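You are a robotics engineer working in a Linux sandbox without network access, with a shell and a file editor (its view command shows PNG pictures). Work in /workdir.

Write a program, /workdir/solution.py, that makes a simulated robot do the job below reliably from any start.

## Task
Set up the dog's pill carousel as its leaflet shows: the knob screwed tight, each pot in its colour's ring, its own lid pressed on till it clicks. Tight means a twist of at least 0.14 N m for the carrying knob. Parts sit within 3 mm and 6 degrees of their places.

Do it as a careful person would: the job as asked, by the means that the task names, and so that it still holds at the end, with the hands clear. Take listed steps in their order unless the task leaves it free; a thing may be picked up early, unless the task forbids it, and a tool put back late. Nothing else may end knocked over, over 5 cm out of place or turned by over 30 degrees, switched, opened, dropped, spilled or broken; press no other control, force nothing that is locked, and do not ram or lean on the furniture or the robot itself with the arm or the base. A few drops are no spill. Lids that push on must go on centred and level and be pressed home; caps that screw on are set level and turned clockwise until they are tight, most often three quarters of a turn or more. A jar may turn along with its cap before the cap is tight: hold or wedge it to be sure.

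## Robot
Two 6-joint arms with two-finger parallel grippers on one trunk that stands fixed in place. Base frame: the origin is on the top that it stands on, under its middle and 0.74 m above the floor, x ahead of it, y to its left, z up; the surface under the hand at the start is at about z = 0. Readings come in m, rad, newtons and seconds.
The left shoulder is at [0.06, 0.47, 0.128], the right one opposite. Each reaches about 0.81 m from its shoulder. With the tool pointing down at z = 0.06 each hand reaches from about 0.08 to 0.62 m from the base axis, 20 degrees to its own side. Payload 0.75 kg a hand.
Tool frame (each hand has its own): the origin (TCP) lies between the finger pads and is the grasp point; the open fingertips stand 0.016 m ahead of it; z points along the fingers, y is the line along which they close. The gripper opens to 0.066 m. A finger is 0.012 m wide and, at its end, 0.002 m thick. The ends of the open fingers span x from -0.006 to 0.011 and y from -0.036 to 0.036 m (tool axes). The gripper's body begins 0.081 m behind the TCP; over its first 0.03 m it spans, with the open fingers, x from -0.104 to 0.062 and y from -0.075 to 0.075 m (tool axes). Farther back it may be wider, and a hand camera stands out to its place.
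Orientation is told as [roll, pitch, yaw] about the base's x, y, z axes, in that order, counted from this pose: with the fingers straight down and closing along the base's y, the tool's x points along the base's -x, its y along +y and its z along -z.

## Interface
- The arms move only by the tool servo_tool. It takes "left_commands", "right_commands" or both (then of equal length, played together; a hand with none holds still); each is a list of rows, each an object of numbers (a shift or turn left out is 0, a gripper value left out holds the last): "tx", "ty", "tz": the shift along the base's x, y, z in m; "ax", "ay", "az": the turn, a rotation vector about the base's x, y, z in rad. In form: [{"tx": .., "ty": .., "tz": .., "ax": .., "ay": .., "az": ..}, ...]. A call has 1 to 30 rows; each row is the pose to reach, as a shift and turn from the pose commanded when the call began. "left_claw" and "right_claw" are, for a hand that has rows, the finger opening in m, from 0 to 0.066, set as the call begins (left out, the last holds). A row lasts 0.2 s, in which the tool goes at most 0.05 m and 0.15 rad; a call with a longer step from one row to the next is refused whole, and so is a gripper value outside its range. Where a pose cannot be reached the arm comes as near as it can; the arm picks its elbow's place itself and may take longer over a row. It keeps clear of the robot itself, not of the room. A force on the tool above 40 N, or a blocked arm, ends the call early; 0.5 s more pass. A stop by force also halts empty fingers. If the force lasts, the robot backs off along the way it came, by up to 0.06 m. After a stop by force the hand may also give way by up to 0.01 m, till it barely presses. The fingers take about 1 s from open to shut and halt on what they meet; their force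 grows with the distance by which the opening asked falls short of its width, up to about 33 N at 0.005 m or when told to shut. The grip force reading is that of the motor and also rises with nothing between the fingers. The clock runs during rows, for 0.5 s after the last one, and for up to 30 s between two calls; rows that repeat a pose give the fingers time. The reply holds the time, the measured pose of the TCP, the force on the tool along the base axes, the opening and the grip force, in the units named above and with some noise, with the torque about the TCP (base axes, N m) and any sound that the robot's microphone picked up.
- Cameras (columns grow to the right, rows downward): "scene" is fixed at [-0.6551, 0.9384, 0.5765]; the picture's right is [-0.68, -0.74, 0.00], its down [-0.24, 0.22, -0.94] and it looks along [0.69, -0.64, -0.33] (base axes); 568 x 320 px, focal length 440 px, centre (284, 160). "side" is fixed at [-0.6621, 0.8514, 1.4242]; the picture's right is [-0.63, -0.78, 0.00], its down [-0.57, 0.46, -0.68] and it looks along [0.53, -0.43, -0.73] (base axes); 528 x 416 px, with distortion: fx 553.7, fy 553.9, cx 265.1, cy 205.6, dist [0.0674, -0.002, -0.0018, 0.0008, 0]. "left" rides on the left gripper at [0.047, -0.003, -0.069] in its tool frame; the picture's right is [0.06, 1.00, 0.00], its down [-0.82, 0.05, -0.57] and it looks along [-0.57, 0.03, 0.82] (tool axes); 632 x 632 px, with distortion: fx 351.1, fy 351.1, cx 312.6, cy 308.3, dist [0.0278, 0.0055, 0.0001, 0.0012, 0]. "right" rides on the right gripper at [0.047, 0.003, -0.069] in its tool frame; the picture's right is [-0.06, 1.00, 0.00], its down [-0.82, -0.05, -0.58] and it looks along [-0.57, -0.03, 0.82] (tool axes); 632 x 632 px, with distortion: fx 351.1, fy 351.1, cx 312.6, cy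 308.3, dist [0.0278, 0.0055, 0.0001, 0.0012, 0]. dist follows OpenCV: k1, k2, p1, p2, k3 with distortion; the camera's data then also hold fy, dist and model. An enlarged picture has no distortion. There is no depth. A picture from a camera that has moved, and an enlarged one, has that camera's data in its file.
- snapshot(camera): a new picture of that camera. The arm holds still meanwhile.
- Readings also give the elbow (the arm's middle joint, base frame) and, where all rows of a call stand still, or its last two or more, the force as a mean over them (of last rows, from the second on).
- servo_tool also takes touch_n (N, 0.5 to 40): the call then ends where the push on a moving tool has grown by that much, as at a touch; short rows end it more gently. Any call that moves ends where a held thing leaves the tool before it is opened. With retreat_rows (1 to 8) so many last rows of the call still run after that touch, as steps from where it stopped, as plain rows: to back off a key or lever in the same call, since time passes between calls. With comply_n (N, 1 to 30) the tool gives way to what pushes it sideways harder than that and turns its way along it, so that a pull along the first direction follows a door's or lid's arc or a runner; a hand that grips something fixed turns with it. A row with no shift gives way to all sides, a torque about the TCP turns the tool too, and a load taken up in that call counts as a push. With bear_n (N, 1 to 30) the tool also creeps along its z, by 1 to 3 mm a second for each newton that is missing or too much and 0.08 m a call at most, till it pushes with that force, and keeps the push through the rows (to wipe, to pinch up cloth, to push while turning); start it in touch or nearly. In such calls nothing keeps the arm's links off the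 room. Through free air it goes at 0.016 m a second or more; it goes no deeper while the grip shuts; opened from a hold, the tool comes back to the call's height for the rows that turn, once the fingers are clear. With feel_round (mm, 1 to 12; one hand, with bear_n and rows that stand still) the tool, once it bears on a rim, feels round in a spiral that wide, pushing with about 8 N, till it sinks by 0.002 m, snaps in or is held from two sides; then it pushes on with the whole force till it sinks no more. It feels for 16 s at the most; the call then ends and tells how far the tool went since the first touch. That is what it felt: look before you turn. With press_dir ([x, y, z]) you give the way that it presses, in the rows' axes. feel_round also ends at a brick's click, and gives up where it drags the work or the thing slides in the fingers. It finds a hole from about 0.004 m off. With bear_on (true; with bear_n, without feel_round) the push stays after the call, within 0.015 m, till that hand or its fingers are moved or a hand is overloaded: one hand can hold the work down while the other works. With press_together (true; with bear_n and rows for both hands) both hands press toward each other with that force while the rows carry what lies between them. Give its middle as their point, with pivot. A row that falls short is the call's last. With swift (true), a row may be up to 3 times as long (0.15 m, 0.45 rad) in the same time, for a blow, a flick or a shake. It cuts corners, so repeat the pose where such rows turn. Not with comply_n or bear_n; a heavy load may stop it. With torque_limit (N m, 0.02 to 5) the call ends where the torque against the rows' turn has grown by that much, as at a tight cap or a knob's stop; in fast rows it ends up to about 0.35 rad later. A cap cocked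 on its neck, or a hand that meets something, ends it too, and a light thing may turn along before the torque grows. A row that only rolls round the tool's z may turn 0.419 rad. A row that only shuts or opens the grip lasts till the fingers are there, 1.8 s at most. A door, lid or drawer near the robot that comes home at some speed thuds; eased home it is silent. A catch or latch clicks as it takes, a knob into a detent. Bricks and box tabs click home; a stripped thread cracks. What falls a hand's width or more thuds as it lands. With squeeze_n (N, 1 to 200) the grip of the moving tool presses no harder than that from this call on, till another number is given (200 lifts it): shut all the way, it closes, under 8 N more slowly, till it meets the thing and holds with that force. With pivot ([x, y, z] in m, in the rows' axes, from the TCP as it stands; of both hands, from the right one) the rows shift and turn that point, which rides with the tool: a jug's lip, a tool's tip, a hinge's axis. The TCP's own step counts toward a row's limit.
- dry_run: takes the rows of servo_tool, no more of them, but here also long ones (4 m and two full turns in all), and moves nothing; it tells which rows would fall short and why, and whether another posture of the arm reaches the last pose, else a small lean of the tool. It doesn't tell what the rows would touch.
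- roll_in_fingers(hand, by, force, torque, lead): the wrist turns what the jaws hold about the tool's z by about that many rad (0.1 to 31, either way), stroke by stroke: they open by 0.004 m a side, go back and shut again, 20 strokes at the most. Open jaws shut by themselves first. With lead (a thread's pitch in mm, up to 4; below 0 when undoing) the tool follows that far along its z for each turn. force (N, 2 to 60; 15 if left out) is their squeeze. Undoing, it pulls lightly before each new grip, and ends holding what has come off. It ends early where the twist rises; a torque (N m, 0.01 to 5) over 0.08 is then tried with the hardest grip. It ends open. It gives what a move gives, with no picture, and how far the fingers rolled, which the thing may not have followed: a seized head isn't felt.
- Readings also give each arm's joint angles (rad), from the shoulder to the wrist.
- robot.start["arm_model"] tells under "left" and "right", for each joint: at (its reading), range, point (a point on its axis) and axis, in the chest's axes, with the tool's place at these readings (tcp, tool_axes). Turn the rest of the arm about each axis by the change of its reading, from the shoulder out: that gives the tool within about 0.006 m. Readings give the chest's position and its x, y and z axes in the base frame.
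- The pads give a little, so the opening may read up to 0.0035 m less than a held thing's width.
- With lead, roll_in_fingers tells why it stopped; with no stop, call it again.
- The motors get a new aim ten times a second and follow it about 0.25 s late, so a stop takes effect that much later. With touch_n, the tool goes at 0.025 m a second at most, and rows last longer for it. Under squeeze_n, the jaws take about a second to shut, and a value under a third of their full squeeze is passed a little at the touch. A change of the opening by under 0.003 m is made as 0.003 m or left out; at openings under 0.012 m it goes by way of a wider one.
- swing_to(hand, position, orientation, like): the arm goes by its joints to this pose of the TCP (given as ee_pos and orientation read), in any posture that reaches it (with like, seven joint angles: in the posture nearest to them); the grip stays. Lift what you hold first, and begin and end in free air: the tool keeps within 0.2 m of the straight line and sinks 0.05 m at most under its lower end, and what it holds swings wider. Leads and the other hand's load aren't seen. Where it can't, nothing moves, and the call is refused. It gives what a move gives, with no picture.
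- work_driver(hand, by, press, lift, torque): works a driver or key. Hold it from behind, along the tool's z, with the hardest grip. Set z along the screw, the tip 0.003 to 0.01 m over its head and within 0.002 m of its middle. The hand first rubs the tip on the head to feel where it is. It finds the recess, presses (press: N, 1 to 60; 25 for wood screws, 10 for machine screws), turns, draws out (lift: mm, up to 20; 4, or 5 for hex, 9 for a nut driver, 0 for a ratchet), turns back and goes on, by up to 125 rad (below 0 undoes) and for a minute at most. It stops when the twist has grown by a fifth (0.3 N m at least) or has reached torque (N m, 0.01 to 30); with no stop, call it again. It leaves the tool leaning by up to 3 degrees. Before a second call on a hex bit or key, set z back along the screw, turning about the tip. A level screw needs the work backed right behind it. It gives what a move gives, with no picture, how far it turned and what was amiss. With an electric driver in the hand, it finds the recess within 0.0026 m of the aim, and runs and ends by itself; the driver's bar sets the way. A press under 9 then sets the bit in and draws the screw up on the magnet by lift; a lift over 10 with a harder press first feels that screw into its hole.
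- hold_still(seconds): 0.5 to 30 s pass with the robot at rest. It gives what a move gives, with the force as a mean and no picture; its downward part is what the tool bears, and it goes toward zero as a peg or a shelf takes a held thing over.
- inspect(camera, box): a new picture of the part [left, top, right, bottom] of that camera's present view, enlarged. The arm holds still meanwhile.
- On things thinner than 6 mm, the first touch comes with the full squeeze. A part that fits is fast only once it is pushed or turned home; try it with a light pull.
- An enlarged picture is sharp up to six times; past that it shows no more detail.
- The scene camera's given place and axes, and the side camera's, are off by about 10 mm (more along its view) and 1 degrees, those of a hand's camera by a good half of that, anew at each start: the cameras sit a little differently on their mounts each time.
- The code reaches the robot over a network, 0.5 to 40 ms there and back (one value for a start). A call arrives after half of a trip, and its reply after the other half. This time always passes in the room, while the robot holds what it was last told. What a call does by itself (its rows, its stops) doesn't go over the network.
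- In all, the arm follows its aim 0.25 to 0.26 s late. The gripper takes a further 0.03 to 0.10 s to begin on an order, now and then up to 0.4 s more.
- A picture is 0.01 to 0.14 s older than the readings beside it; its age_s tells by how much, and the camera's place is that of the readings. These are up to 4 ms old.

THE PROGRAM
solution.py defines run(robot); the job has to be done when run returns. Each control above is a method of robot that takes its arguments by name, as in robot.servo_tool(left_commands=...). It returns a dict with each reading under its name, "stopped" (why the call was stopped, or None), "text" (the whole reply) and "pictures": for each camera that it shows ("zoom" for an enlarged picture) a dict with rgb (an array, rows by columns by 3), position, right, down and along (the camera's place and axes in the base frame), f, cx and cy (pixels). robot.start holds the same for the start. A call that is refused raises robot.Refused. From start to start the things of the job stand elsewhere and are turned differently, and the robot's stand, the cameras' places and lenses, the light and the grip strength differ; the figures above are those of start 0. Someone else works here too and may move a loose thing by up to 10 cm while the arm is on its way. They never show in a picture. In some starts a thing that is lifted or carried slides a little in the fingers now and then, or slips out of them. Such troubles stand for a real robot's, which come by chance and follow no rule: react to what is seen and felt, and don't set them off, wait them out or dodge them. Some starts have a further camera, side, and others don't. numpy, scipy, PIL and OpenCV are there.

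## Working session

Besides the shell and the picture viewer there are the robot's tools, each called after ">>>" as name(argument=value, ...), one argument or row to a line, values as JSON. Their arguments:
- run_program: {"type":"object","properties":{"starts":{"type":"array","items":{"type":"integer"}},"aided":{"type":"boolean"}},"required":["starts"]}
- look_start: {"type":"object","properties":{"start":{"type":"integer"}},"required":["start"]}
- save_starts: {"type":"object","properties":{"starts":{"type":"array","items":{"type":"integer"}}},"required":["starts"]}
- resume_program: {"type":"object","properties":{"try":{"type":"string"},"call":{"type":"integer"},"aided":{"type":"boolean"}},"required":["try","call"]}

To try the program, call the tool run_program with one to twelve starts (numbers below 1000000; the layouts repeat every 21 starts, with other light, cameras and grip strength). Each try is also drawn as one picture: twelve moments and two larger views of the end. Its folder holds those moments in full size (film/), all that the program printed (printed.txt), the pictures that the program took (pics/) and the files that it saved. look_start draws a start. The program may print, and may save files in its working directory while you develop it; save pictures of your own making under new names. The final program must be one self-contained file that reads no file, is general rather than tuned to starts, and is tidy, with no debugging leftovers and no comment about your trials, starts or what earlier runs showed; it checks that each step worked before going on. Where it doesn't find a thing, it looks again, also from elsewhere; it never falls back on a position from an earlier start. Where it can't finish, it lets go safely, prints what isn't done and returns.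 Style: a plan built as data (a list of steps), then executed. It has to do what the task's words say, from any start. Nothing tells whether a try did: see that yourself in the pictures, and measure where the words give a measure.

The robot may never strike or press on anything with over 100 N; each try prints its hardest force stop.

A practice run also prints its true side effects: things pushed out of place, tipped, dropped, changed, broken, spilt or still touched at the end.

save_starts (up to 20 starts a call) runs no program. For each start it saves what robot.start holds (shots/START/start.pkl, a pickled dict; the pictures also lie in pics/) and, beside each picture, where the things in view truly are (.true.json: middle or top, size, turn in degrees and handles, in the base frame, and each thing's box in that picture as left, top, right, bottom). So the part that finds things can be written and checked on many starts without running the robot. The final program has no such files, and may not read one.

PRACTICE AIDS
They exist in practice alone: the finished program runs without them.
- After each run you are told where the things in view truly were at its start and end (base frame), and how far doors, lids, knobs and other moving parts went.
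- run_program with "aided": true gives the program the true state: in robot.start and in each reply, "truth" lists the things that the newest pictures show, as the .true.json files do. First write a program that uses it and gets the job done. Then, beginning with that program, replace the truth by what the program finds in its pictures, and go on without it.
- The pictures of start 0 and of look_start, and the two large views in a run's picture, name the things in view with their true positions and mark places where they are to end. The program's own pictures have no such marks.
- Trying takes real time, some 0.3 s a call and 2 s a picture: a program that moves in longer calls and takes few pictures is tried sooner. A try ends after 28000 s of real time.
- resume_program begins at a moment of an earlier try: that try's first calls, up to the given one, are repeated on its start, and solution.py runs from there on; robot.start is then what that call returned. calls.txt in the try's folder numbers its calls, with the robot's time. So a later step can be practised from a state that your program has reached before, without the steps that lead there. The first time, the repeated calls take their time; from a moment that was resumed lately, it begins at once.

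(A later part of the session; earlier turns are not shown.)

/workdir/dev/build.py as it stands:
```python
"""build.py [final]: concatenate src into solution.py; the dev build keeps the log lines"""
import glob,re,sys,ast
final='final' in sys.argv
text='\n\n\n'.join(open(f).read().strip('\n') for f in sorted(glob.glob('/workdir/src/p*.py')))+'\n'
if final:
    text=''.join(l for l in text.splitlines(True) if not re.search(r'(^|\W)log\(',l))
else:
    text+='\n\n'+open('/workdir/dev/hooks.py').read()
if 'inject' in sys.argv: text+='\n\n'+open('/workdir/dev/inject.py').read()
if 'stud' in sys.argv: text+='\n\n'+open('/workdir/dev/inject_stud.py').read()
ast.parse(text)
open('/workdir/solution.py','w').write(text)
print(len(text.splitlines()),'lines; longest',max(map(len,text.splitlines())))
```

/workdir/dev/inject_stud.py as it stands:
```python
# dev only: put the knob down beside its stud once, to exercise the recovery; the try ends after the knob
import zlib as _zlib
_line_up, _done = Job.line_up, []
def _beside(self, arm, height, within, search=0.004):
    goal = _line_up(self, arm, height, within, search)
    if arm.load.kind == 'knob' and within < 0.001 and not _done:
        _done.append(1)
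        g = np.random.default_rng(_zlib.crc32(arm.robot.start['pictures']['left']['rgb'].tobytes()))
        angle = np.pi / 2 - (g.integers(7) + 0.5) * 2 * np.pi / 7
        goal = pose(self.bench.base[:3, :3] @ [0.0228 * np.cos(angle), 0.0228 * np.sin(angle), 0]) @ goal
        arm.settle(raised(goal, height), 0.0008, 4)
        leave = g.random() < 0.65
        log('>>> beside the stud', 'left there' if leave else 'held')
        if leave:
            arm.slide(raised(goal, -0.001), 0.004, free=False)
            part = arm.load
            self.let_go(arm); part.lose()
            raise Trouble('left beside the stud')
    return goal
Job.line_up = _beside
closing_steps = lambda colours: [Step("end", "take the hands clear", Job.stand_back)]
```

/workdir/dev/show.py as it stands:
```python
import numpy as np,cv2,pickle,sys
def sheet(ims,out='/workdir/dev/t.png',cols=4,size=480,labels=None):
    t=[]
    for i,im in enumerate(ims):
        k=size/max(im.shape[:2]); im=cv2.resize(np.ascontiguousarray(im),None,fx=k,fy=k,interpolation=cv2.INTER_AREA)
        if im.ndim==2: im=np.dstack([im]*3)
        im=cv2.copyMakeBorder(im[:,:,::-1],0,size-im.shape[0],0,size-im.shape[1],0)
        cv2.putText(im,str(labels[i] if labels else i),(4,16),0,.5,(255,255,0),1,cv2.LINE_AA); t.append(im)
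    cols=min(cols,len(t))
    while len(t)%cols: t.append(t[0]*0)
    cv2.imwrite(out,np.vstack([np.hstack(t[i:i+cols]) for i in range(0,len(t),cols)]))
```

```bash
cd /workdir && diff -r src src_bak_040 && echo "src == src_bak_040"; for s in 138 1 4 8 14 17; do echo "== $s"; grep -E "TROUBLE|>>>|SLID|found|  rest|  knob |direct|relay" runs/040_start$s/out.txt | grep -v "found base" | cut -c1-150 | awk '/  knob /{k=$0; next} {print} END{print k}'; done
```

```text
src == src_bak_040
== 138
the knob relay right 0.11 lean 1.0 at [ 0.28  -0.427  0.016] to [ 0.465 -0.576  0.072] q [[-0.17, 0.43, 1.95, 0.33, 1.3, 0.39], [-0.67, 0.56, 1.78, 1.
TROUBLE screw the knob tight the right arm was stopped: stopped in row 5 (right hand): the held thing left the tool; the commanded pose is now the mea
  #108  found the knob [ 0.333 -0.447  0.017] [ 0.8  -0.6  -0.04] 0.86
the knob relay right 0.06 lean 1.57 at [ 0.333 -0.447  0.016] to [ 0.351 -0.567  0.027] q [[0.07, 0.19, 2.13, 0.03, 0.86, 0.69], [-0.35, 0.27, 2.02, 0
the knob relay right 0.11 lean 1.0 at [ 0.348 -0.569  0.016] to [ 0.469 -0.562  0.072] q [[-0.79, 0.43, 1.96, 0.62, 1.12, 0.77], [0.19, 0.58, 1.74, -1
the knob direct right 0.0 lean 0.0 at [ 0.47  -0.57   0.039] to [ 0.288 -0.068  0.097] q [[-0.24, 0.5, 1.48, 0.0, 1.16, -0.06], [1.05, 0.6, 1.25, 0.0,
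>>> beside the stud left there
TROUBLE screw the knob tight left beside the stud 349.1 
  #182  #184  #186  #189  #191  #193  #195  #197  #199  #202  #204  #206  #208  found the knob [ 0.293 -0.09   0.059] [0. 0. 1.] 0.68
the knob direct right 0.0 lean 0.0 at [ 0.293 -0.09   0.059] to [ 0.288 -0.069  0.097] q [[1.02, 0.55, 1.33, 0.0, 1.26, 0.01], [1.05, 0.6, 1.25, 0.0, 
  rest [-0.1  0.3  6.9] [0.5, 1.7, 7.3]
  knob 0.29 145 lift -0.4 [-0.1 -0.1 -0.3  1.2 -0.7  0. ]
== 1
the knob relay right 0.1 lean 1.0 at [ 0.217 -0.328  0.016] to [ 0.402 -0.177  0.072] q [[0.1, 0.22, 2.27, 0.59, 1.08, 0.62], [1.09, 0.6, 1.7, -1.2, 1
the knob direct right 0.0 lean 0.0 at [ 0.41  -0.18   0.039] to [ 0.239 -0.141  0.097] q [[0.69, 0.6, 1.32, -0.0, 1.22, 0.0], [1.07, 0.33, 1.65, 0.0, 
>>> beside the stud held
  rest [-1.  -3.1  0. ] [-0.4, -1.2, 7.5]
TROUBLE screw the knob tight the knob has missed its stud 250.6 
the knob direct right 0.0 lean 0.0 at [0.143 0.005 0.039] to [ 0.239 -0.141  0.097] q [[1.4, 0.69, 1.17, -0.0, 1.28, 0.01], [1.07, 0.33, 1.65, 0.0, 1.
  rest [ 0.4 -0.8  7.4] [1.1, 0.8, 8.4]
  knob 0.28 129 lift -0.4 [-0.2  0.  -0.5  0.3  0.  -0. ]
== 4
the knob relay right 0.5 lean 1.2 at [ 0.312 -0.28   0.016] to [ 0.473 -0.219  0.071] q [[0.73, 0.61, 1.56, -0.1, 1.37, -0.2], [0.16, 0.9, 1.3, 1.16, 
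the knob direct right 0.0 lean 0.0 at [ 0.471 -0.21   0.039] to [ 0.337 -0.068  0.097] q [[0.56, 0.7, 1.15, 0.0, 1.29, 0.03], [0.97, 0.69, 1.1, 0.0, 1
>>> beside the stud left there
TROUBLE screw the knob tight left beside the stud 270.0 
  #129  found the knob [ 0.315 -0.06   0.059] [0. 0. 1.] 0.6
the knob direct right 0.0 lean 0.0 at [ 0.315 -0.06   0.059] to [ 0.336 -0.068  0.097] q [[1.01, 0.68, 1.13, -0.0, 1.34, -0.1], [0.97, 0.69, 1.1, 0.0,
  rest [-1.6  0.   7.1] [-2.2, -2.1, 4.2]
  knob 0.32 131 lift -0.3 [-0.1 -0.  -0.1 -0.3 -0.4  0. ]
== 8
the knob relay right 0.11 lean 1.0 at [ 0.229 -0.435  0.016] to [ 0.467 -0.502  0.072] q [[0.17, 0.4, 2.01, 0.02, 1.35, 0.03], [0.35, 0.54, 1.81, -1.1
the knob direct right 0.0 lean 0.0 at [ 0.47  -0.508  0.039] to [ 0.223 -0.069  0.097] q [[-0.09, 0.47, 1.53, 0.0, 1.14, -0.09], [1.19, 0.51, 1.39, 0.
>>> beside the stud left there
TROUBLE screw the knob tight left beside the stud 281.6 
  #134  found the knob [ 0.228 -0.091  0.059] [-0. -0.  1.] 0.42
the knob direct right 0.0 lean 0.0 at [ 0.228 -0.091  0.059] to [ 0.223 -0.068  0.097] q [[1.15, 0.45, 1.48, -0.0, 1.21, -0.07], [1.19, 0.51, 1.39, 0.
  rest [-0.   0.3  7.4] [-0.6, 0.6, 3.7]
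  knob 0.24 140 lift -0.2 [-0.1 -0.  -0.2  0.4 -0.2 -0. ]
== 14
the knob relay right 1.8 lean 1.4 at [ 0.334 -0.315  0.016] to [ 0.446 -0.338  0.069] q [[0.35, 0.13, 2.24, 0.36, 0.63, 2.66], [-0.04, 1.07, 1.12, 0.9
the knob relay right 1.02 lean 0.24 at [ 0.441 -0.331  0.039] to [ 0.442 -0.45   0.077] q [[0.23, 0.42, 1.63, 0.27, 1.06, 1.66], [0.05, 0.53, 1.45, 0.
the knob direct right 0.0 lean 0.0 at [ 0.44  -0.45   0.039] to [ 0.184 -0.095  0.097] q [[0.05, 0.38, 1.66, -0.0, 1.1, -0.13], [1.25, 0.39, 1.57, 0.0
>>> beside the stud held
  rest [-0.9  0.1  2. ] [0.3, 2.5, 7.4]
TROUBLE screw the knob tight the knob has missed its stud 339.6 
the knob direct right 0.0 lean 0.0 at [ 0.318 -0.271  0.039] to [ 0.184 -0.096  0.097] q [[0.66, 0.22, 1.88, 0.0, 1.05, -0.05], [1.25, 0.39, 1.57, 0.0
  rest [-0.2 -0.3  7.1] [-0.4, -0.8, 5.4]
  knob 0.31 147 lift -0.6 [-0.   0.1 -0.8 -1.1 -0.2 -0. ]
== 17
the knob relay right 0.53 lean 1.2 at [ 0.342 -0.277  0.016] to [ 0.475 -0.338  0.071] q [[0.93, 0.38, 1.94, -0.52, 0.93, -1.14], [-0.06, 0.97, 1.15, 
the knob direct right 0.31 lean 0.0 at [ 0.47  -0.331  0.039] to [ 0.25  -0.084  0.097] q [[0.33, 0.53, 1.43, -0.0, 1.18, 0.51], [1.11, 0.5, 1.4, 0.0,
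>>> beside the stud left there
TROUBLE screw the knob tight left beside the stud 287.8 
  #138  found the knob [ 0.238 -0.102  0.059] [-0.  0.  1.] 0.47
the knob direct right 0.0 lean 0.0 at [ 0.238 -0.102  0.059] to [ 0.25  -0.084  0.097] q [[1.12, 0.44, 1.5, -0.0, 1.2, -0.03], [1.11, 0.5, 1.4, 0.0, 1
  rest [1.1 0.2 6.2] [1.2, 1.8, 9.1]
  knob 0.36 139 lift -0.4 [-0.1  0.  -0.4  0.5 -0.5 -0. ]
```

```bash
cd /workdir && python dev/build.py final && python - <<'EOF'
import ast,re,collections
t=open('solution.py').read(); tree=ast.parse(t)
names=collections.Counter(re.findall(r'[A-Za-z_]\w*',t))
defs=[n.name for n in ast.walk(tree) if isinstance(n,(ast.FunctionDef,ast.ClassDef))]
defs+=[x.id for n in tree.body if isinstance(n,ast.Assign) for tt in n.targets for x in ast.walk(tt) if isinstance(x,ast.Name)]
print('unused',[d for d in defs if names[d]<2])
print('leftovers',re.findall(r'\blog\(|_dump|pickle|\bopen\(|truth|traceback|inject|_beside',t))
EOF
diff dev/solution_039_final.py solution.py; md5sum solution.py
```

```text
1897 lines; longest 120
unused ['__str__']
leftovers []
886,888c886
<         """Its own colour has to prevail, and it has to be the right way round; of the knob both ends have to show."""
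<         if self.kind == "knob":
<             return view.shows(placed(where, np.outer([0.005, HEIGHT["knob"] - 0.005], UP))).all()
---
>         """Its own colour has to prevail, and it has to be the right way round; the knob has to show whole and grey."""
890a889,891
>         if self.kind == "knob":
>             ends = placed(where, np.outer([0.005, HEIGHT["knob"] - 0.005], UP))
>             return view.shows(ends).all() and view.masks[colour][patch].mean() < 0.4
921,923c922
<     if not on_table(kind, where):
<         return [spread, spread, spread, 25 * spread, 25 * spread, 1e-4]
<     if abs(where[2, 2]) > 0.7:
---
>     if abs(where[2, 2]) > 0.7 and (kind == "knob" or on_table(kind, where)):
925c924,926
<     return [0.0007, spread, spread, 25 * spread, 0.004, 1e-4]
---
>     if on_table(kind, where):
>         return [0.0007, spread, spread, 25 * spread, 0.004, 1e-4]
>     return [spread, spread, spread, 25 * spread, 25 * spread, 1e-4]
993a995,997
>         if kind == "knob":
>             yield from self.base @ pose(rim_points([(BASE_TOP, 0.021)], 14))
>             yield from self.base @ raised(np.array([ring_pose(colour) for colour in COLOURS]), BASE_TOP)
1008a1013
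>         Less is asked of a knob that stands beside its stud, where shade blurs its outline.
1014c1019,1021
<             verdict = fit.support > 0.5 and fit.count > 25 and rival.looks_right(view, fit.pose, others)
---
>             by_stud = rival.kind == "knob" and tilt(fit.pose) < 0.1 and norm((fit.pose - self.base)[:2, 3]) < 0.03
>             close = fit.support > (0.35 if by_stud else 0.5) and fit.count > 25
>             verdict = close and rival.looks_right(view, fit.pose, others)
1474c1481
<         """Measure how the part lies in the fingers."""
---
>         """Measure how the part lies in the fingers; tells whether that shows clearly."""
1481c1488,1489
<         if loose.support > fit.support + 0.25:
---
>         slid = loose.support > fit.support + 0.25
>         if slid:
1486a1495
>         return fit.support > (0.6 if slid else 0.28) or fit.count <= 20
1607a1617,1618
>             if part.kind == "knob" and above < rest - 0.003:
>                 raise Trouble("the knob has missed its stud")
1615,1616c1626,1629
<         view = arm.look()
<         self.check_load(arm, view)
---
>         part, view = arm.load, arm.look()
>         clear = self.check_load(arm, view)
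>         if not clear or (part.kind == "knob" and norm((grip_on("knob", 0) @ arm.in_hand)[:3, 3]) > 0.004):
>             raise Trouble(f"{part} has slid in the fingers")
1618c1631
<         goal = self.aligned(arm, self.bench.base @ arm.load.seat)
---
>         goal = self.aligned(arm, self.bench.base @ part.seat)
1621c1634
<             raise Trouble(f"{arm.load} does not get over its place")
---
>             raise Trouble(f"{part} does not get over its place")
b814b53e9d144f06e6d7e172503da899  solution.py
```

>>> run_program(
  starts=[150,151,152,153,154,155,156,157,158,159,160,161],
)

```text
start 150: the program ran to its end; ended at 1342 s after 767 calls; force stops 0; side effects: none; picture: runs/041_start150/film.png
truly, at the start (base frame, m): pill carousel base middle [0.328, -0.071, 0.016], turned -88.0 degrees; day pot middle [0.125, 0.041, 0.017], turned 62.0 degrees; day pot middle [0.495, 0.204, 0.017], turned 25.0 degrees; day pot middle [0.354, 0.329, 0.017], turned -11.0 degrees; day pot middle [0.398, 0.212, 0.017], turned -47.0 degrees; day pot middle [0.224, 0.247, 0.017], turned 96.0 degrees; day pot middle [0.34, 0.124, 0.017], turned -87.0 degrees; day pot middle [0.423, 0.099, 0.017], turned -19.0 degrees; day lid middle [0.278, -0.304, 0.006], turned -177.0 degrees; day lid middle [0.488, -0.096, 0.006], turned 76.0 degrees; day lid middle [0.484, -0.32, 0.006], turned 155.0 degrees; day lid middle [0.464, -0.428, 0.006], turned 33.0 degrees; day lid middle [0.082, -0.286, 0.006], turned 142.0 degrees; day lid middle [0.136, -0.141, 0.006], turned -112.0 degrees; day lid middle [0.405, -0.283, 0.006], turned -51.0 degrees; carrying knob middle [0.216, -0.526, 0.017], turned 129.0 degrees
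truly, at the end (base frame, m): pill carousel base middle [0.328, -0.072, 0.016], turned -88.0 degrees; day pot middle [0.389, -0.071, 0.037], turned 144.0 degrees; day pot middle [0.367, -0.119, 0.037], turned 6.0 degrees; day pot middle [0.316, -0.132, 0.037], turned -81.0 degrees; day pot middle [0.274, -0.101, 0.037], turned -114.0 degrees; day pot middle [0.272, -0.047, 0.037], turned 125.0 degrees; day pot middle [0.313, -0.013, 0.037], turned -126.0 degrees; day pot middle [0.365, -0.024, 0.037], turned -68.0 degrees; day lid middle [0.389, -0.071, 0.051], turned -56.0 degrees; day lid middle [0.367, -0.119, 0.051], turned 137.0 degrees; day lid middle [0.316, -0.132, 0.051], turned -135.0 degrees; day lid middle [0.274, -0.101, 0.051], turned 24.0 degrees; day lid middle [0.272, -0.047, 0.051], turned 23.0 degrees; day lid middle [0.313, -0.013, 0.051], turned 70.0 degrees; day lid middle [0.365, -0.024, 0.051], turned 133.0 degrees; carrying knob middle [0.328, -0.072, 0.06], turned 179.0 degrees
The pill carousel is set up.

start 151: the program ran to its end; ended at 1309 s after 754 calls; force stops 0; side effects: none; picture: runs/041_start151/film.png
truly, at the start (base frame, m): pill carousel base middle [0.338, -0.072, 0.016], turned 93.0 degrees; day pot middle [0.521, -0.022, 0.017], turned 12.0 degrees; day pot middle [0.515, 0.271, 0.017], turned -101.0 degrees; day pot middle [0.596, 0.155, 0.017], turned 89.0 degrees; day pot middle [0.181, 0.169, 0.017], turned -141.0 degrees; day pot middle [0.157, 0.279, 0.017], turned -1.0 degrees; day pot middle [0.098, 0.002, 0.017], turned -143.0 degrees; day pot middle [0.302, 0.15, 0.017], turned -176.0 degrees; day lid middle [0.524, -0.133, 0.006], turned 51.0 degrees; day lid middle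 [0.046, -0.132, 0.006], turned 37.0 degrees; day lid middle [0.434, -0.296, 0.006], turned 141.0 degrees; day lid middle [0.424, -0.402, 0.006], turned 111.0 degrees; day lid middle [0.19, -0.275, 0.006], turned 0.0 degrees; day lid middle [0.278, -0.424, 0.006], turned 18.0 degrees; day lid middle [0.126, -0.083, 0.006], turned -109.0 degrees; carrying knob middle [0.311, -0.283, 0.017], turned 56.0 degrees
truly, at the end (base frame, m): pill carousel base middle [0.338, -0.072, 0.016], turned 93.0 degrees; day pot middle [0.277, -0.076, 0.037], turned -14.0 degrees; day pot middle [0.297, -0.027, 0.037], turned -146.0 degrees; day pot middle [0.348, -0.012, 0.037], turned -95.0 degrees; day pot middle [0.391, -0.043, 0.037], turned -72.0 degrees; day pot middle [0.394, -0.096, 0.037], turned 63.0 degrees; day pot middle [0.355, -0.131, 0.037], turned -56.0 degrees; day pot middle [0.303, -0.123, 0.037], turned 88.0 degrees; day lid middle [0.277, -0.076, 0.051], turned -173.0 degrees; day lid middle [0.297, -0.027, 0.051], turned -110.0 degrees; day lid middle [0.348, -0.012, 0.051], turned -27.0 degrees; day lid middle [0.391, -0.043, 0.051], turned -75.0 degrees; day lid middle [0.394, -0.096, 0.051], turned 74.0 degrees; day lid middle [0.355, -0.131, 0.051], turned 95.0 degrees; day lid middle [0.303, -0.123, 0.051], turned -158.0 degrees; carrying knob middle [0.338, -0.072, 0.06], turned -45.0 degrees
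seat the yellow pot: the yellow pot sits askew
The pill carousel is set up.

start 152: the program ran to its end; ended at 1309 s after 755 calls; force stops 0; side effects: none; picture: runs/041_start152/film.png
truly, at the start (base frame, m): pill carousel base middle [0.334, 0.019, 0.016], turned -90.0 degrees; day pot middle [0.228, 0.303, 0.017], turned -141.0 degrees; day pot middle [0.425, 0.373, 0.017], turned -45.0 degrees; day pot middle [0.428, 0.181, 0.017], turned -51.0 degrees; day pot middle [0.248, 0.206, 0.017], turned -59.0 degrees; day pot middle [0.122, 0.058, 0.017], turned 173.0 degrees; day pot middle [0.488, 0.053, 0.017], turned -137.0 degrees; day pot middle [0.474, 0.264, 0.017], turned 177.0 degrees; day lid middle [0.046, -0.163, 0.006], turned 8.0 degrees; day lid middle [0.54, -0.11, 0.006], turned -22.0 degrees; day lid middle [0.242, -0.156, 0.006], turned 61.0 degrees; day lid middle [0.354, -0.351, 0.006], turned -9.0 degrees; day lid middle [0.354, -0.208, 0.006], turned -27.0 degrees; day lid middle [0.453, -0.152, 0.006], turned -69.0 degrees; day lid middle [0.17, -0.275, 0.006], turned 115.0 degrees; carrying knob middle [0.512, -0.362, 0.017], turned -168.0 degrees
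truly, at the end (base frame, m): pill carousel base middle [0.333, 0.019, 0.016], turned -90.0 degrees; day pot middle [0.395, 0.019, 0.037], turned 66.0 degrees; day pot middle [0.371, -0.029, 0.037], turned -68.0 degrees; day pot middle [0.32, -0.041, 0.037], turned 86.0 degrees; day pot middle [0.278, -0.008, 0.037], turned -3.0 degrees; day pot middle [0.279, 0.046, 0.037], turned -156.0 degrees; day pot middle [0.319, 0.079, 0.037], turned -157.0 degrees; day pot middle [0.371, 0.067, 0.037], turned 96.0 degrees; day lid middle [0.395, 0.019, 0.051], turned -123.0 degrees; day lid middle [0.371, -0.029, 0.051], turned 87.0 degrees; day lid middle [0.32, -0.041, 0.051], turned 50.0 degrees; day lid middle [0.278, -0.008, 0.051], turned -30.0 degrees; day lid middle [0.279, 0.046, 0.051], turned -67.0 degrees; day lid middle [0.319, 0.079, 0.051], turned -1.0 degrees; day lid middle [0.371, 0.067, 0.051], turned 64.0 degrees; carrying knob middle [0.333, 0.019, 0.06], turned 79.0 degrees
The pill carousel is set up.

start 153: the program ran to its end; ended at 1306 s after 749 calls; force stops 0; side effects: none; picture: runs/041_start153/film.png
truly, at the start (base frame, m): pill carousel base middle [0.323, -0.066, 0.016], turned -91.0 degrees; day pot middle [0.422, 0.224, 0.017], turned -135.0 degrees; day pot middle [0.404, 0.3, 0.017], turned 79.0 degrees; day pot middle [0.194, 0.296, 0.017], turned -53.0 degrees; day pot middle [0.205, 0.231, 0.017], turned 4.0 degrees; day pot middle [0.071, 0.134, 0.017], turned 62.0 degrees; day pot middle [0.377, 0.157, 0.017], turned 151.0 degrees; day pot middle [0.223, 0.176, 0.017], turned 178.0 degrees; day lid middle [0.436, -0.313, 0.006], turned 17.0 degrees; day lid middle [0.423, -0.384, 0.006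], turned -116.0 degrees; day lid middle [0.442, -0.526, 0.006], turned 169.0 degrees; day lid middle [0.494, -0.208, 0.006], turned 143.0 degrees; day lid middle [0.485, -0.072, 0.006], turned 117.0 degrees; day lid middle [0.056, -0.194, 0.006], turned 14.0 degrees; day lid middle [0.266, -0.244, 0.006], turned -22.0 degrees; carrying knob middle [0.142, -0.171, 0.017], turned -75.0 degrees
truly, at the end (base frame, m): pill carousel base middle [0.323, -0.065, 0.016], turned -91.0 degrees; day pot middle [0.385, -0.067, 0.037], turned -105.0 degrees; day pot middle [0.36, -0.114, 0.037], turned 56.0 degrees; day pot middle [0.308, -0.125, 0.037], turned -106.0 degrees; day pot middle [0.267, -0.09, 0.037], turned -48.0 degrees; day pot middle [0.269, -0.037, 0.037], turned 118.0 degrees; day pot middle [0.311, -0.005, 0.037], turned 101.0 degrees; day pot middle [0.362, -0.018, 0.037], turned 97.0 degrees; day lid middle [0.385, -0.067, 0.051], turned 141.0 degrees; day lid middle [0.36, -0.114, 0.051], turned -29.0 degrees; day lid middle [0.308, -0.125, 0.051], turned -133.0 degrees; day lid middle [0.267, -0.09, 0.051], turned 76.0 degrees; day lid middle [0.269, -0.037, 0.051], turned 26.0 degrees; day lid middle [0.311, -0.005, 0.051], turned -178.0 degrees; day lid middle [0.362, -0.018, 0.051], turned 136.0 degrees; carrying knob middle [0.323, -0.065, 0.06], turned -51.0 degrees
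The pill carousel is set up.

start 154: the program ran to its end; ended at 1267 s after 724 calls; force stops 0; side effects: none; picture: runs/041_start154/film.png
truly, at the start (base frame, m): pill carousel base middle [0.253, -0.05, 0.016], turned -99.0 degrees; day pot middle [0.305, 0.16, 0.017], turned -10.0 degrees; day pot middle [0.427, 0.161, 0.017], turned -85.0 degrees; day pot middle [0.436, 0.002, 0.017], turned -126.0 degrees; day pot middle [0.289, 0.222, 0.017], turned -21.0 degrees; day pot middle [0.213, 0.126, 0.017], turned 130.0 degrees; day pot middle [0.189, 0.201, 0.017], turned -111.0 degrees; day pot middle [0.448, 0.074, 0.017], turned -23.0 degrees; day lid middle [0.318, -0.34, 0.006], turned -173.0 degrees; day lid middle [0.319, -0.426, 0.006], turned 44.0 degrees; day lid middle [0.091, -0.293, 0.006], turned 72.0 degrees; day lid middle [0.06, -0.165, 0.006], turned -101.0 degrees; day lid middle [0.279, -0.215, 0.006], turned 67.0 degrees; day lid middle [0.444, -0.155, 0.006], turned 113.0 degrees; day lid middle [0.233, -0.341, 0.006], turned 78.0 degrees; carrying knob middle [0.427, -0.331, 0.017], turned 151.0 degrees
truly, at the end (base frame, m): pill carousel base middle [0.252, -0.049, 0.016], turned -101.0 degrees; day pot middle [0.312, -0.061, 0.037], turned 130.0 degrees; day pot middle [0.281, -0.103, 0.037], turned -5.0 degrees; day pot middle [0.228, -0.105, 0.037], turned -116.0 degrees; day pot middle [0.193, -0.065, 0.037], turned 29.0 degrees; day pot middle [0.203, -0.012, 0.037], turned 139.0 degrees; day pot middle [0.25, 0.012, 0.037], turned -128.0 degrees; day pot middle [0.298, -0.01, 0.037], turned -63.0 degrees; day lid middle [0.312, -0.061, 0.051], turned -53.0 degrees; day lid middle [0.281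, -0.103, 0.051], turned 123.0 degrees; day lid middle [0.228, -0.105, 0.051], turned 31.0 degrees; day lid middle [0.193, -0.065, 0.051], turned 159.0 degrees; day lid middle [0.203, -0.012, 0.051], turned 6.0 degrees; day lid middle [0.25, 0.012, 0.051], turned -42.0 degrees; day lid middle [0.298, -0.01, 0.053], turned -122.0 degrees; carrying knob middle [0.252, -0.049, 0.06], turned 24.0 degrees
The pill carousel is set up.

start 155: the program ran to its end; ended at 1300 s after 745 calls; force stops 0; side effects: none; picture: runs/041_start155/film.png
truly, at the start (base frame, m): pill carousel base middle [0.225, -0.07, 0.016], turned -90.0 degrees; day pot middle [0.246, 0.268, 0.017], turned 138.0 degrees; day pot middle [0.146, 0.201, 0.017], turned 9.0 degrees; day pot middle [0.37, 0.183, 0.017], turned 137.0 degrees; day pot middle [0.1, 0.096, 0.017], turned -103.0 degrees; day pot middle [0.199, 0.107, 0.017], turned -123.0 degrees; day pot middle [0.333, 0.092, 0.017], turned 142.0 degrees; day pot middle [0.03, 0.203, 0.017], turned 75.0 degrees; day lid middle [0.291, -0.224, 0.006], turned 136.0 degrees; day lid middle [0.399, -0.351, 0.006], turned 27.0 degrees; day lid middle [-0.023, -0.228, 0.006], turned -38.0 degrees; day lid middle [0.167, -0.271, 0.006], turned -174.0 degrees; day lid middle [0.268, -0.36, 0.006], turned 5.0 degrees; day lid middle [0.344, -0.451, 0.006], turned -96.0 degrees; day lid middle [-0.011, -0.31, 0.006], turned 134.0 degrees; carrying knob middle [0.232, -0.437, 0.017], turned 7.0 degrees
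truly, at the end (base frame, m): pill carousel base middle [0.225, -0.07, 0.016], turned -90.0 degrees; day pot middle [0.286, -0.071, 0.037], turned 170.0 degrees; day pot middle [0.263, -0.118, 0.037], turned 38.0 degrees; day pot middle [0.211, -0.13, 0.037], turned 47.0 degrees; day pot middle [0.17, -0.097, 0.037], turned -144.0 degrees; day pot middle [0.17, -0.044, 0.037], turned -82.0 degrees; day pot middle [0.211, -0.01, 0.037], turned 103.0 degrees; day pot middle [0.263, -0.022, 0.037], turned 36.0 degrees; day lid middle [0.286, -0.071, 0.051], turned -123.0 degrees; day lid middle [0.263, -0.118, 0.051], turned 127.0 degrees; day lid middle [0.211, -0.13, 0.051], turned -97.0 degrees; day lid middle [0.17, -0.097, 0.051], turned 126.0 degrees; day lid middle [0.17, -0.044, 0.051], turned -25.0 degrees; day lid middle [0.211, -0.01, 0.051], turned 172.0 degrees; day lid middle [0.263, -0.022, 0.051], turned -135.0 degrees; carrying knob middle [0.225, -0.07, 0.06], turned -65.0 degrees
screw the knob tight: the knob is not where it was
The pill carousel is set up.

start 156: the program ran to its end; ended at 1424 s after 805 calls; force stops 0; side effects: none; picture: runs/041_start156/film.png
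truly, at the start (base frame, m): pill carousel base middle [0.363, 0.016, 0.016], turned -5.0 degrees; day pot middle [0.118, 0.216, 0.017], turned -159.0 degrees; day pot middle [0.227, -0.164, 0.017], turned -158.0 degrees; day pot middle [0.116, 0.29, 0.017], turned 122.0 degrees; day pot middle [0.489, 0.203, 0.017], turned -126.0 degrees; day pot middle [0.26, 0.188, 0.017], turned 81.0 degrees; day pot middle [0.329, 0.173, 0.017], turned -111.0 degrees; day pot middle [0.249, 0.421, 0.017], turned -166.0 degrees; day lid middle [0.4, -0.2, 0.006], turned 180.0 degrees; day lid middle [0.385, -0.358, 0.006], turned -106.0 degrees; day lid middle [0.298, -0.151, 0.006], turned -20.0 degrees; day lid middle [0.172, -0.265, 0.006], turned -60.0 degrees; day lid middle [0.24, -0.228, 0.006], turned -6.0 degrees; day lid middle [0.152, -0.072, 0.006], turned -51.0 degrees; day lid middle [0.321, -0.243, 0.006], turned 86.0 degrees; carrying knob middle [0.452, -0.295, 0.017], turned -80.0 degrees
truly, at the end (base frame, m): pill carousel base middle [0.363, 0.016, 0.016], turned -5.0 degrees; day pot middle [0.368, 0.077, 0.037], turned 179.0 degrees; day pot middle [0.414, 0.05, 0.037], turned 159.0 degrees; day pot middle [0.421, -0.002, 0.037], turned -17.0 degrees; day pot middle [0.385, -0.041, 0.037], turned -1.0 degrees; day pot middle [0.333, -0.037, 0.037], turned -134.0 degrees; day pot middle [0.303, 0.008, 0.037], turned -56.0 degrees; day pot middle [0.318, 0.058, 0.037], turned -167.0 degrees; day lid middle [0.369, 0.077, 0.053], turned -173.0 degrees; day lid middle [0.414, 0.05, 0.051], turned -133.0 degrees; day lid middle [0.421, -0.002, 0.051], turned 31.0 degrees; day lid middle [0.385, -0.041, 0.051], turned -33.0 degrees; day lid middle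 [0.333, -0.037, 0.051], turned 32.0 degrees; day lid middle [0.303, 0.008, 0.051], turned -95.0 degrees; day lid middle [0.318, 0.058, 0.051], turned 142.0 degrees; carrying knob middle [0.363, 0.016, 0.06], turned -10.0 degrees
seat the pink pot: the pink pot is not where it was
The pill carousel is set up.

start 157: the program ran to its end; ended at 1165 s after 652 calls; force stops 0; side effects: none; picture: runs/041_start157/film.png
truly, at the start (base frame, m): pill carousel base middle [0.221, -0.055, 0.016], turned -104.0 degrees; day pot middle [0.09, 0.261, 0.017], turned 124.0 degrees; day pot middle [0.41, -0.025, 0.017], turned 94.0 degrees; day pot middle [0.437, 0.22, 0.017], turned -78.0 degrees; day pot middle [0.018, 0.126, 0.017], turned -9.0 degrees; day pot middle [0.407, -0.112, 0.017], turned 178.0 degrees; day pot middle [0.182, 0.17, 0.017], turned 103.0 degrees; day pot middle [0.253, 0.251, 0.017], turned -176.0 degrees; day lid middle [0.028, -0.318, 0.006], turned -161.0 degrees; day lid middle [0.312, -0.495, 0.006], turned 180.0 degrees; day lid middle [0.242, -0.273, 0.006], turned 93.0 degrees; day lid middle [0.02, -0.16, 0.006], turned 96.0 degrees; day lid middle [0.363, -0.256, 0.006], turned 145.0 degrees; day lid middle [0.14, -0.252, 0.006], turned -54.0 degrees; day lid middle [0.17, -0.349, 0.006], turned -167.0 degrees; carrying knob middle [0.443, -0.348, 0.017], turned -137.0 degrees
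truly, at the end (base frame, m): pill carousel base middle [0.178, -0.014, 0.016], turned -105.0 degrees; day pot middle [0.237, -0.03, 0.037], turned 38.0 degrees; day pot middle [0.203, -0.07, 0.037], turned 29.0 degrees; day pot middle [0.149, -0.069, 0.037], turned -33.0 degrees; day pot middle [0.117, -0.026, 0.037], turned 54.0 degrees; day pot middle [0.131, 0.026, 0.037], turned 12.0 degrees; day pot middle [0.18, 0.046, 0.037], turned 78.0 degrees; day pot middle [0.226, 0.022, 0.037], turned 80.0 degrees; day lid middle [0.237, -0.03, 0.051], turned -126.0 degrees; day lid middle [0.203, -0.07, 0.051], turned -85.0 degrees; day lid middle [0.149, -0.069, 0.051], turned 78.0 degrees; day lid middle [0.117, -0.026, 0.051], turned 11.0 degrees; day lid middle [0.131, 0.026, 0.051], turned 80.0 degrees; day lid middle [0.18, 0.046, 0.051], turned 171.0 degrees; day lid middle [0.226, 0.022, 0.051], turned -32.0 degrees; carrying knob middle [0.178, -0.014, 0.06], turned 74.0 degrees
The pill carousel is set up.

start 158: the program ran to its end; ended at 1331 s after 756 calls; force stops 0; side effects: none; picture: runs/041_start158/film.png
truly, at the start (base frame, m): pill carousel base middle [0.221, -0.077, 0.016], turned 50.0 degrees; day pot middle [0.119, 0.178, 0.017], turned -135.0 degrees; day pot middle [0.499, -0.016, 0.017], turned -128.0 degrees; day pot middle [0.208, 0.263, 0.017], turned 25.0 degrees; day pot middle [0.536, 0.156, 0.017], turned 84.0 degrees; day pot middle [0.283, 0.215, 0.017], turned 132.0 degrees; day pot middle [0.365, 0.193, 0.017], turned 57.0 degrees; day pot middle [0.429, 0.126, 0.017], turned -111.0 degrees; day lid middle [0.406, -0.384, 0.006], turned -134.0 degrees; day lid middle [0.484, -0.157,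 0.006], turned -36.0 degrees; day lid middle [0.341, -0.482, 0.006], turned -83.0 degrees; day lid middle [0.366, -0.295, 0.006], turned 179.0 degrees; day lid middle [0.05, -0.299, 0.006], turned -103.0 degrees; day lid middle [0.43, -0.293, 0.006], turned 1.0 degrees; day lid middle [0.183, -0.283, 0.006], turned -41.0 degrees; carrying knob middle [0.452, -0.535, 0.017], turned -50.0 degrees
truly, at the end (base frame, m): pill carousel base middle [0.221, -0.077, 0.016], turned 50.0 degrees; day pot middle [0.173, -0.038, 0.037], turned -114.0 degrees; day pot middle [0.221, -0.016, 0.037], turned 102.0 degrees; day pot middle [0.268, -0.04, 0.037], turned -77.0 degrees; day pot middle [0.279, -0.093, 0.037], turned 94.0 degrees; day pot middle [0.245, -0.133, 0.037], turned 103.0 degrees; day pot middle [0.192, -0.132, 0.037], turned -2.0 degrees; day pot middle [0.16, -0.09, 0.037], turned -35.0 degrees; day lid middle [0.173, -0.038, 0.051], turned 156.0 degrees; day lid middle [0.221, -0.016, 0.051], turned 114.0 degrees; day lid middle [0.268, -0.04, 0.051], turned 108.0 degrees; day lid middle [0.279, -0.093, 0.051], turned -72.0 degrees; day lid middle [0.245, -0.133, 0.051], turned 36.0 degrees; day lid middle [0.192, -0.132, 0.051], turned 61.0 degrees; day lid middle [0.16, -0.09, 0.051], turned -111.0 degrees; carrying knob middle [0.221, -0.077, 0.06], turned -48.0 degrees
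seat the pink pot: the pink pot has moved
seat the pink pot: the pink pot is the other way round
The pill carousel is set up.

start 159: the program ran to its end; ended at 1289 s after 736 calls; force stops 0; side effects: none; picture: runs/041_start159/film.png
truly, at the start (base frame, m): pill carousel base middle [0.283, -0.072, 0.016], turned -92.0 degrees; day pot middle [0.418, 0.314, 0.017], turned 180.0 degrees; day pot middle [0.221, 0.118, 0.017], turned 96.0 degrees; day pot middle [0.409, 0.088, 0.017], turned -167.0 degrees; day pot middle [0.453, 0.203, 0.017], turned 45.0 degrees; day pot middle [0.306, 0.081, 0.017], turned -173.0 degrees; day pot middle [0.265, 0.309, 0.017], turned -107.0 degrees; day pot middle [0.445, -0.091, 0.017], turned -139.0 degrees; day lid middle [0.406, -0.242, 0.006], turned -49.0 degrees; day lid middle [0.542, -0.308, 0.006], turned 50.0 degrees; day lid middle [0.486, -0.221, 0.006], turned 5.0 degrees; day lid middle [0.311, -0.328, 0.006], turned -112.0 degrees; day lid middle [0.491, 0.114, 0.006], turned -75.0 degrees; day lid middle [0.422, -0.392, 0.006], turned -27.0 degrees; day lid middle [0.38, -0.465, 0.006], turned 136.0 degrees; carrying knob middle [0.271, -0.43, 0.017], turned -43.0 degrees
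truly, at the end (base frame, m): pill carousel base middle [0.282, -0.072, 0.016], turned -94.0 degrees; day pot middle [0.343, -0.076, 0.037], turned -165.0 degrees; day pot middle [0.317, -0.123, 0.037], turned 103.0 degrees; day pot middle [0.264, -0.131, 0.037], turned 142.0 degrees; day pot middle [0.225, -0.095, 0.037], turned -77.0 degrees; day pot middle [0.228, -0.042, 0.037], turned -87.0 degrees; day pot middle [0.273, -0.012, 0.037], turned -142.0 degrees; day pot middle [0.323, -0.027, 0.037], turned 36.0 degrees; day lid middle [0.343, -0.076, 0.051], turned 77.0 degrees; day lid middle [0.317, -0.123, 0.051], turned 137.0 degrees; day lid middle [0.264, -0.131, 0.051], turned -7.0 degrees; day lid middle [0.225, -0.095, 0.051], turned -145.0 degrees; day lid middle [0.228, -0.042, 0.051], turned 22.0 degrees; day lid middle [0.273, -0.012, 0.051], turned -90.0 degrees; day lid middle [0.323, -0.027, 0.051], turned -18.0 degrees; carrying knob middle [0.282, -0.072, 0.06], turned -63.0 degrees
seat the blue pot: the blue pot has moved
The pill carousel is set up.

start 160: the program ran to its end; ended at 1304 s after 756 calls; force stops 0; side effects: none; picture: runs/041_start160/film.png
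truly, at the start (base frame, m): pill carousel base middle [0.2, -0.12, 0.016], turned -91.0 degrees; day pot middle [0.352, 0.049, 0.017], turned -21.0 degrees; day pot middle [0.326, 0.134, 0.017], turned 154.0 degrees; day pot middle [0.154, 0.112, 0.017], turned -23.0 degrees; day pot middle [0.24, 0.171, 0.017], turned 50.0 degrees; day pot middle [0.21, 0.045, 0.017], turned 82.0 degrees; day pot middle [0.019, 0.153, 0.017], turned -47.0 degrees; day pot middle [0.384, -0.107, 0.017], turned -155.0 degrees; day lid middle [0.385, -0.281, 0.006], turned 114.0 degrees; day lid middle [0.129, -0.584, 0.006], turned -61.0 degrees; day lid middle [0.244, -0.343, 0.006], turned -171.0 degrees; day lid middle [0.305, -0.487, 0.006], turned 66.0 degrees; day lid middle [0.401, -0.405, 0.006], turned 179.0 degrees; day lid middle [0.309, -0.401, 0.006], turned 82.0 degrees; day lid middle [0.163, -0.358, 0.006], turned -88.0 degrees; carrying knob middle [0.214, -0.444, 0.017], turned -114.0 degrees
truly, at the end (base frame, m): pill carousel base middle [0.2, -0.12, 0.016], turned -91.0 degrees; day pot middle [0.261, -0.121, 0.037], turned 67.0 degrees; day pot middle [0.238, -0.168, 0.037], turned -167.0 degrees; day pot middle [0.186, -0.18, 0.037], turned -33.0 degrees; day pot middle [0.145, -0.147, 0.037], turned 38.0 degrees; day pot middle [0.145, -0.094, 0.037], turned -8.0 degrees; day pot middle [0.187, -0.061, 0.037], turned -68.0 degrees; day pot middle [0.239, -0.074, 0.037], turned -24.0 degrees; day lid middle [0.261, -0.121, 0.051], turned 123.0 degrees; day lid middle [0.238, -0.168, 0.051], turned 109.0 degrees; day lid middle [0.186, -0.18, 0.051], turned -151.0 degrees; day lid middle [0.145, -0.147, 0.051], turned 66.0 degrees; day lid middle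 [0.145, -0.094, 0.051], turned 180.0 degrees; day lid middle [0.187, -0.061, 0.051], turned -29.0 degrees; day lid middle [0.239, -0.074, 0.051], turned 63.0 degrees; carrying knob middle [0.2, -0.12, 0.06], turned 63.0 degrees
calibrate the arms: the left arm was stopped: row 23 (row 23: the arm would meet the robot's body; short by 0.004 m and 0.14 rad)
The pill carousel is set up.

start 161: the program ran to its end; ended at 1484 s after 852 calls; force stops 0; side effects: none; picture: runs/041_start161/film.png
truly, at the start (base frame, m): pill carousel base middle [0.182, -0.095, 0.016], turned -98.0 degrees; day pot middle [0.186, 0.173, 0.017], turned -72.0 degrees; day pot middle [-0.103, 0.175, 0.017], turned 172.0 degrees; day pot middle [0.108, 0.194, 0.017], turned -157.0 degrees; day pot middle [0.444, 0.191, 0.017], turned -70.0 degrees; day pot middle [-0.094, 0.078, 0.017], turned 14.0 degrees; day pot middle [0.363, 0.216, 0.017], turned -89.0 degrees; day pot middle [0.1, 0.072, 0.017], turned -90.0 degrees; day lid middle [0.352, -0.115, 0.006], turned -138.0 degrees; day lid middle [0.21, -0.279, 0.006], turned -91.0 degrees; day lid middle [0.038, -0.317, 0.006], turned -73.0 degrees; day lid middle [0.003, -0.169, 0.006], turned -110.0 degrees; day lid middle [0.317, -0.4, 0.006], turned -43.0 degrees; day lid middle [0.186, 0.076, 0.006], turned 130.0 degrees; day lid middle [0.229, -0.441, 0.006], turned -162.0 degrees; carrying knob middle [0.33, -0.316, 0.017], turned -148.0 degrees
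truly, at the end (base frame, m): pill carousel base middle [0.178, -0.127, 0.016], turned -98.0 degrees; day pot middle [0.239, -0.136, 0.037], turned 0.0 degrees; day pot middle [0.209, -0.179, 0.037], turned -119.0 degrees; day pot middle [0.156, -0.184, 0.037], turned -173.0 degrees; day pot middle [0.12, -0.145, 0.037], turned 84.0 degrees; day pot middle [0.128, -0.092, 0.037], turned -153.0 degrees; day pot middle [0.174, -0.066, 0.037], turned -167.0 degrees; day pot middle [0.223, -0.086, 0.037], turned 32.0 degrees; day lid middle [0.239, -0.136, 0.051], turned -75.0 degrees; day lid middle [0.209, -0.179, 0.051], turned -71.0 degrees; day lid middle [0.156, -0.184, 0.051], turned -130.0 degrees; day lid middle [0.12, -0.145, 0.051], turned 172.0 degrees; day lid middle [0.128, -0.092, 0.051], turned -71.0 degrees; day lid middle [0.174, -0.066, 0.051], turned 92.0 degrees; day lid middle [0.223, -0.086, 0.051], turned 170.0 degrees; carrying knob middle [0.178, -0.127, 0.06], turned 129.0 degrees
The pill carousel is set up.
```

```bash
cd /workdir && md5sum solution.py && cp solution.py dev/solution_041_final.py && ls runs/041_start154 && head -5 runs/041_start154/calls.txt | cut -c1-300 && for s in 150 154 156; do echo "== $s"; grep -ciE "snap" runs/041_start$s/calls.txt; grep -iE "snap |heard|click" runs/041_start$s/calls.txt | grep -v snapshot | cut -c1-200 | head -20; done; cat dev/pp.py; cat dev/ov.py
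```

```text
b814b53e9d144f06e6d7e172503da899  solution.py
calls.txt
film
film.png
pics
printed.txt
solution.py
1 0.8 s swing_to
2 1.5 s swing_to
3 3.2 s servo_tool
4 3.2 s snapshot
5 8.0 s servo_tool
== 150
191
== 154
183
== 156
198
"""pp.py RUN t0 t1 [film files]: sheet of the program's pictures between two robot times"""
import sys,glob,cv2
from show import sheet
def pics(name):
    run=glob.glob(f'/workdir/runs/{name}')[0]
    fs=sorted((int(f.split('/')[-1].split('_')[0]),f) for f in glob.glob(run+'/pics/*.png')); fs=[f for n,f in fs if n>0]
    calls=[l.split() for l in open(run+'/calls.txt') if 'snapshot' in l]
    calls=calls[len(calls)-len(fs):]
    return run,[(int(c[0]),float(c[1]),f) for c,f in zip(calls,fs)]
if __name__=='__main__':
    run,P=pics(sys.argv[1]); lo,hi=float(sys.argv[2]),float(sys.argv[3])
    P=[p for p in P if lo<=p[1]<=hi]
    extra=[f'{run}/film/{x}' for x in sys.argv[4:]]
    ims=[cv2.imread(f)[:,:,::-1] for f in [p[2] for p in P]+extra]
    sheet(ims,cols=3 if len(ims)<7 else 4,size=520 if len(ims)<7 else 400,labels=[f'{p[0]} {p[1]}s {p[2].split("/")[-1]}' for p in P]+sys.argv[4:])
"""ov.py RUN call...: the program's pictures with what it believed drawn in"""
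import sys
from core import *
from show import sheet
ims=[]
for c in sys.argv[2:]:
    R,arm,v=replay(sys.argv[1],int(c))
    im=overlay(v,R.bench.solids([arm.load]))
    if arm.load: overlay(v,arm.load.solids(v.tool@arm.in_hand),(255,255,255),im)
    ims.append(im)
sheet(ims,cols=2 if len(ims)<5 else 3,size=632 if len(ims)<5 else 520,labels=sys.argv[2:])
```

```bash
cd /workdir && grep -hE "  seat the .* lid|  rest|snap|  press" runs/038_start0/out.txt | tail -60 | cut -c1-170; echo; ls runs/038_start0
```

```text
  rest [-0.2 -0.   1.6] [-1.0, 0.3, 5.8]
  seat the blue lid 0.99 88 [  0.3  -0.2   2.1 -16.1   0.4  -0. ] True
  press 8 [ 0.1  0.6 -0.8] [1.3, -0.2, 8.4] [-0.09, 0.02, 0.02]
  press 14 [-0.   0.3 -1.1] [0.9, 2.4, 13.0] [-0.01, 0.02, -0.01]
  !! right 996.2 snap None [ 1.2   0.37  1.69 -0.02  1.08  1.62]
  press 20 [-0.3  0.3 -2.1] [0.6, 0.4, 18.5] [-0.09, 0.11, -0.02]
  seat the blue lid 0.95 79 [  0.4  -0.5   0.8 -11.9  -6.8  -0. ] True
  rest [0.8 1.1 2.6] [0.0, -1.1, 5.4]
  seat the purple lid 0.88 81 [  0.6  -0.6  -0.9  16.1 -15.9   0. ] True
  press 8 [0.6 0.7 2. ] [0.8, 0.2, 11.5] [0.07, 0.0, 0.02]
  press 14 [0.7 0.9 1.9] [1.0, 1.2, 13.7] [0.03, 0.03, 0.02]
  !! right 1043.6 snap None [ 1.13  0.49  1.51 -0.02  1.14  2.43]
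  press 20 [0.7 0.2 0.6] [0.6, 0.6, 16.4] [-0.02, 0.07, 0.04]
  seat the purple lid 0.8 82 [-0.2 -0.1  0.4  2.7 -2.4  0. ] True
  rest [ 1.3 -0.5  1.2] [-2.1, -2.8, 6.7]
  seat the pink lid 0.97 86 [-0.2 -0.8  1.5  3.5  3.9 -0. ] True
  press 8 [ 0.4  0.3 -0.3] [0.7, 0.7, 10.0] [0.06, -0.04, -0.04]
  press 14 [ 0.4  0.2 -0.4] [-0.1, 0.4, 12.7] [0.1, -0.03, 0.04]
  !! right 1119.3 snap None [ 1.02  0.54  1.44 -0.01  1.16 -2.75]
  press 20 [ 0.4 -0.1 -1.6] [2.6, 1.6, 17.8] [-0.09, -0.02, -0.03]
  seat the pink lid 0.96 80 [-0.  -0.4  0.8 -0.3  5.9 -0. ] True
  rest [0.5 1.2 8.2] [1.9, 0.9, 11.5]
  rest [ 2.4 -1.4  1. ] [3.0, 2.4, 8.0]
  seat the red lid 0.87 90 [-0.3  0.7  1.7  0.8  2.  -0. ] True
  press 8 [ 0.3  0.4 -0.4] [-1.1, -0.6, 5.6] [-0.01, -0.07, 0.03]
  press 14 [ 0.  -0.2 -0.7] [1.1, 1.9, 14.2] [0.03, -0.11, -0.03]
  press 20 [ 0.1  0.2 -1. ] [0.6, 0.4, 18.0] [-0.05, -0.02, -0.07]
  !! right 1211.3 snap None [ 0.91  0.46  1.56 -0.    1.12 -1.99]
  press 25 [-0.2 -0.3 -1.8] [1.7, 2.2, 23.5] [-0.09, -0.1, 0.07]
  seat the red lid 0.95 82 [ 0.4  0.4  0.7  3.4 -0.2 -0. ] True
  rest [ 0.4 -0.1  2.2] [2.1, 0.5, 6.6]
  seat the orange lid 0.69 87 [-0.1 -0.2  1.6 -8.5  7.4 -0. ] True
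  press 8 [ 0.2  0.1 -0.9] [0.7, 0.8, 10.4] [-0.05, -0.05, -0.1]
  press 14 [ 0.4  0.4 -1. ] [0.1, 0.0, 13.1] [-0.02, -0.06, -0.01]
  !! right 1254.7 snap None [ 0.89  0.3   1.78 -0.01  1.05 -1.13]
  press 20 [-0.2 -0.3 -1.4] [1.4, 2.2, 16.4] [0.01, -0.11, 0.0]
  seat the orange lid 0.93 83 [ 0.2 -0.5  0.9 -0.  -2.5  0. ] True
  rest [0.3 0.1 1.9] [-1.2, 0.3, 8.1]
  seat the yellow lid 0.98 86 [ -0.9   0.4   1.9 -13.5  -1.9  -0. ] True
  press 8 [ 0.2  0.2 -0.8] [2.3, 1.5, 9.7] [0.03, 0.02, 0.01]
  press 14 [ 0.6  0.4 -1. ] [0.2, 0.5, 13.6] [-0.16, 0.12, -0.02]
  press 20 [ 0.4  0.1 -1.2] [0.5, 2.4, 16.5] [-0.01, 0.04, -0.02]
  !! right 1298.0 snap None [ 0.99  0.19  1.92 -0.01  1.02 -0.15]
  press 25 [ 0.4 -0.3 -2.1] [0.1, -0.9, 25.0] [-0.19, 0.08, -0.07]
  seat the yellow lid 0.9 81 [  0.1  -0.2   0.5 -15.5  15.1  -0. ] True
  rest [-0.3  0.1  1.9] [-0.3, -0.8, 8.9]
  seat the green lid 0.9 87 [-0.7  0.1  1.8 -6.9 -5.5 -0. ] True
  press 8 [ 0.2 -0.4 -0.3] [0.4, 0.4, 11.8] [-0.12, 0.07, -0.08]
  press 14 [ 0.2 -0.4 -0.3] [0.7, -1.0, 12.0] [-0.02, 0.0, 0.07]
  press 20 [ 0.  -0.8 -0.5] [0.6, 3.9, 15.3] [-0.01, 0.02, -0.01]
  !! right 1342.8 snap None [ 1.15  0.22  1.88 -0.02  1.03  0.72]
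  press 25 [-0.3 -1.  -1.9] [0.8, 0.3, 23.3] [-0.1, 0.1, -0.01]
  seat the green lid 0.95 80 [ -0.1  -0.7   0.6 -16.   -1.4  -0. ] True
  seat the blue lid 0.94 81 [  0.4  -0.3   0.5 -11.7  -9.    0. ] True
  seat the purple lid 0.81 79 [-0.1 -0.1  0.4 -1.6 -9.3  0. ] True
  seat the pink lid 0.95 79 [-0.  -0.6  0.6  0.8  5.  -0. ] True
  seat the red lid 0.96 82 [ 0.4  0.3  0.6  3.8 -4.8  0. ] True
  seat the orange lid 0.7 81 [ 0.2 -0.5  0.6  4.7 -3.7 -0. ] True
  seat the yellow lid 0.9 81 [  0.3  -0.2   0.7 -11.8   6.6  -0. ] True
  seat the green lid 0.77 81 [ -0.1  -0.6   0.3 -19.1  -2.   -0. ] True

calls.txt
film
film.png
out.txt
pics
printed.txt
solution.py
states.pkl
```

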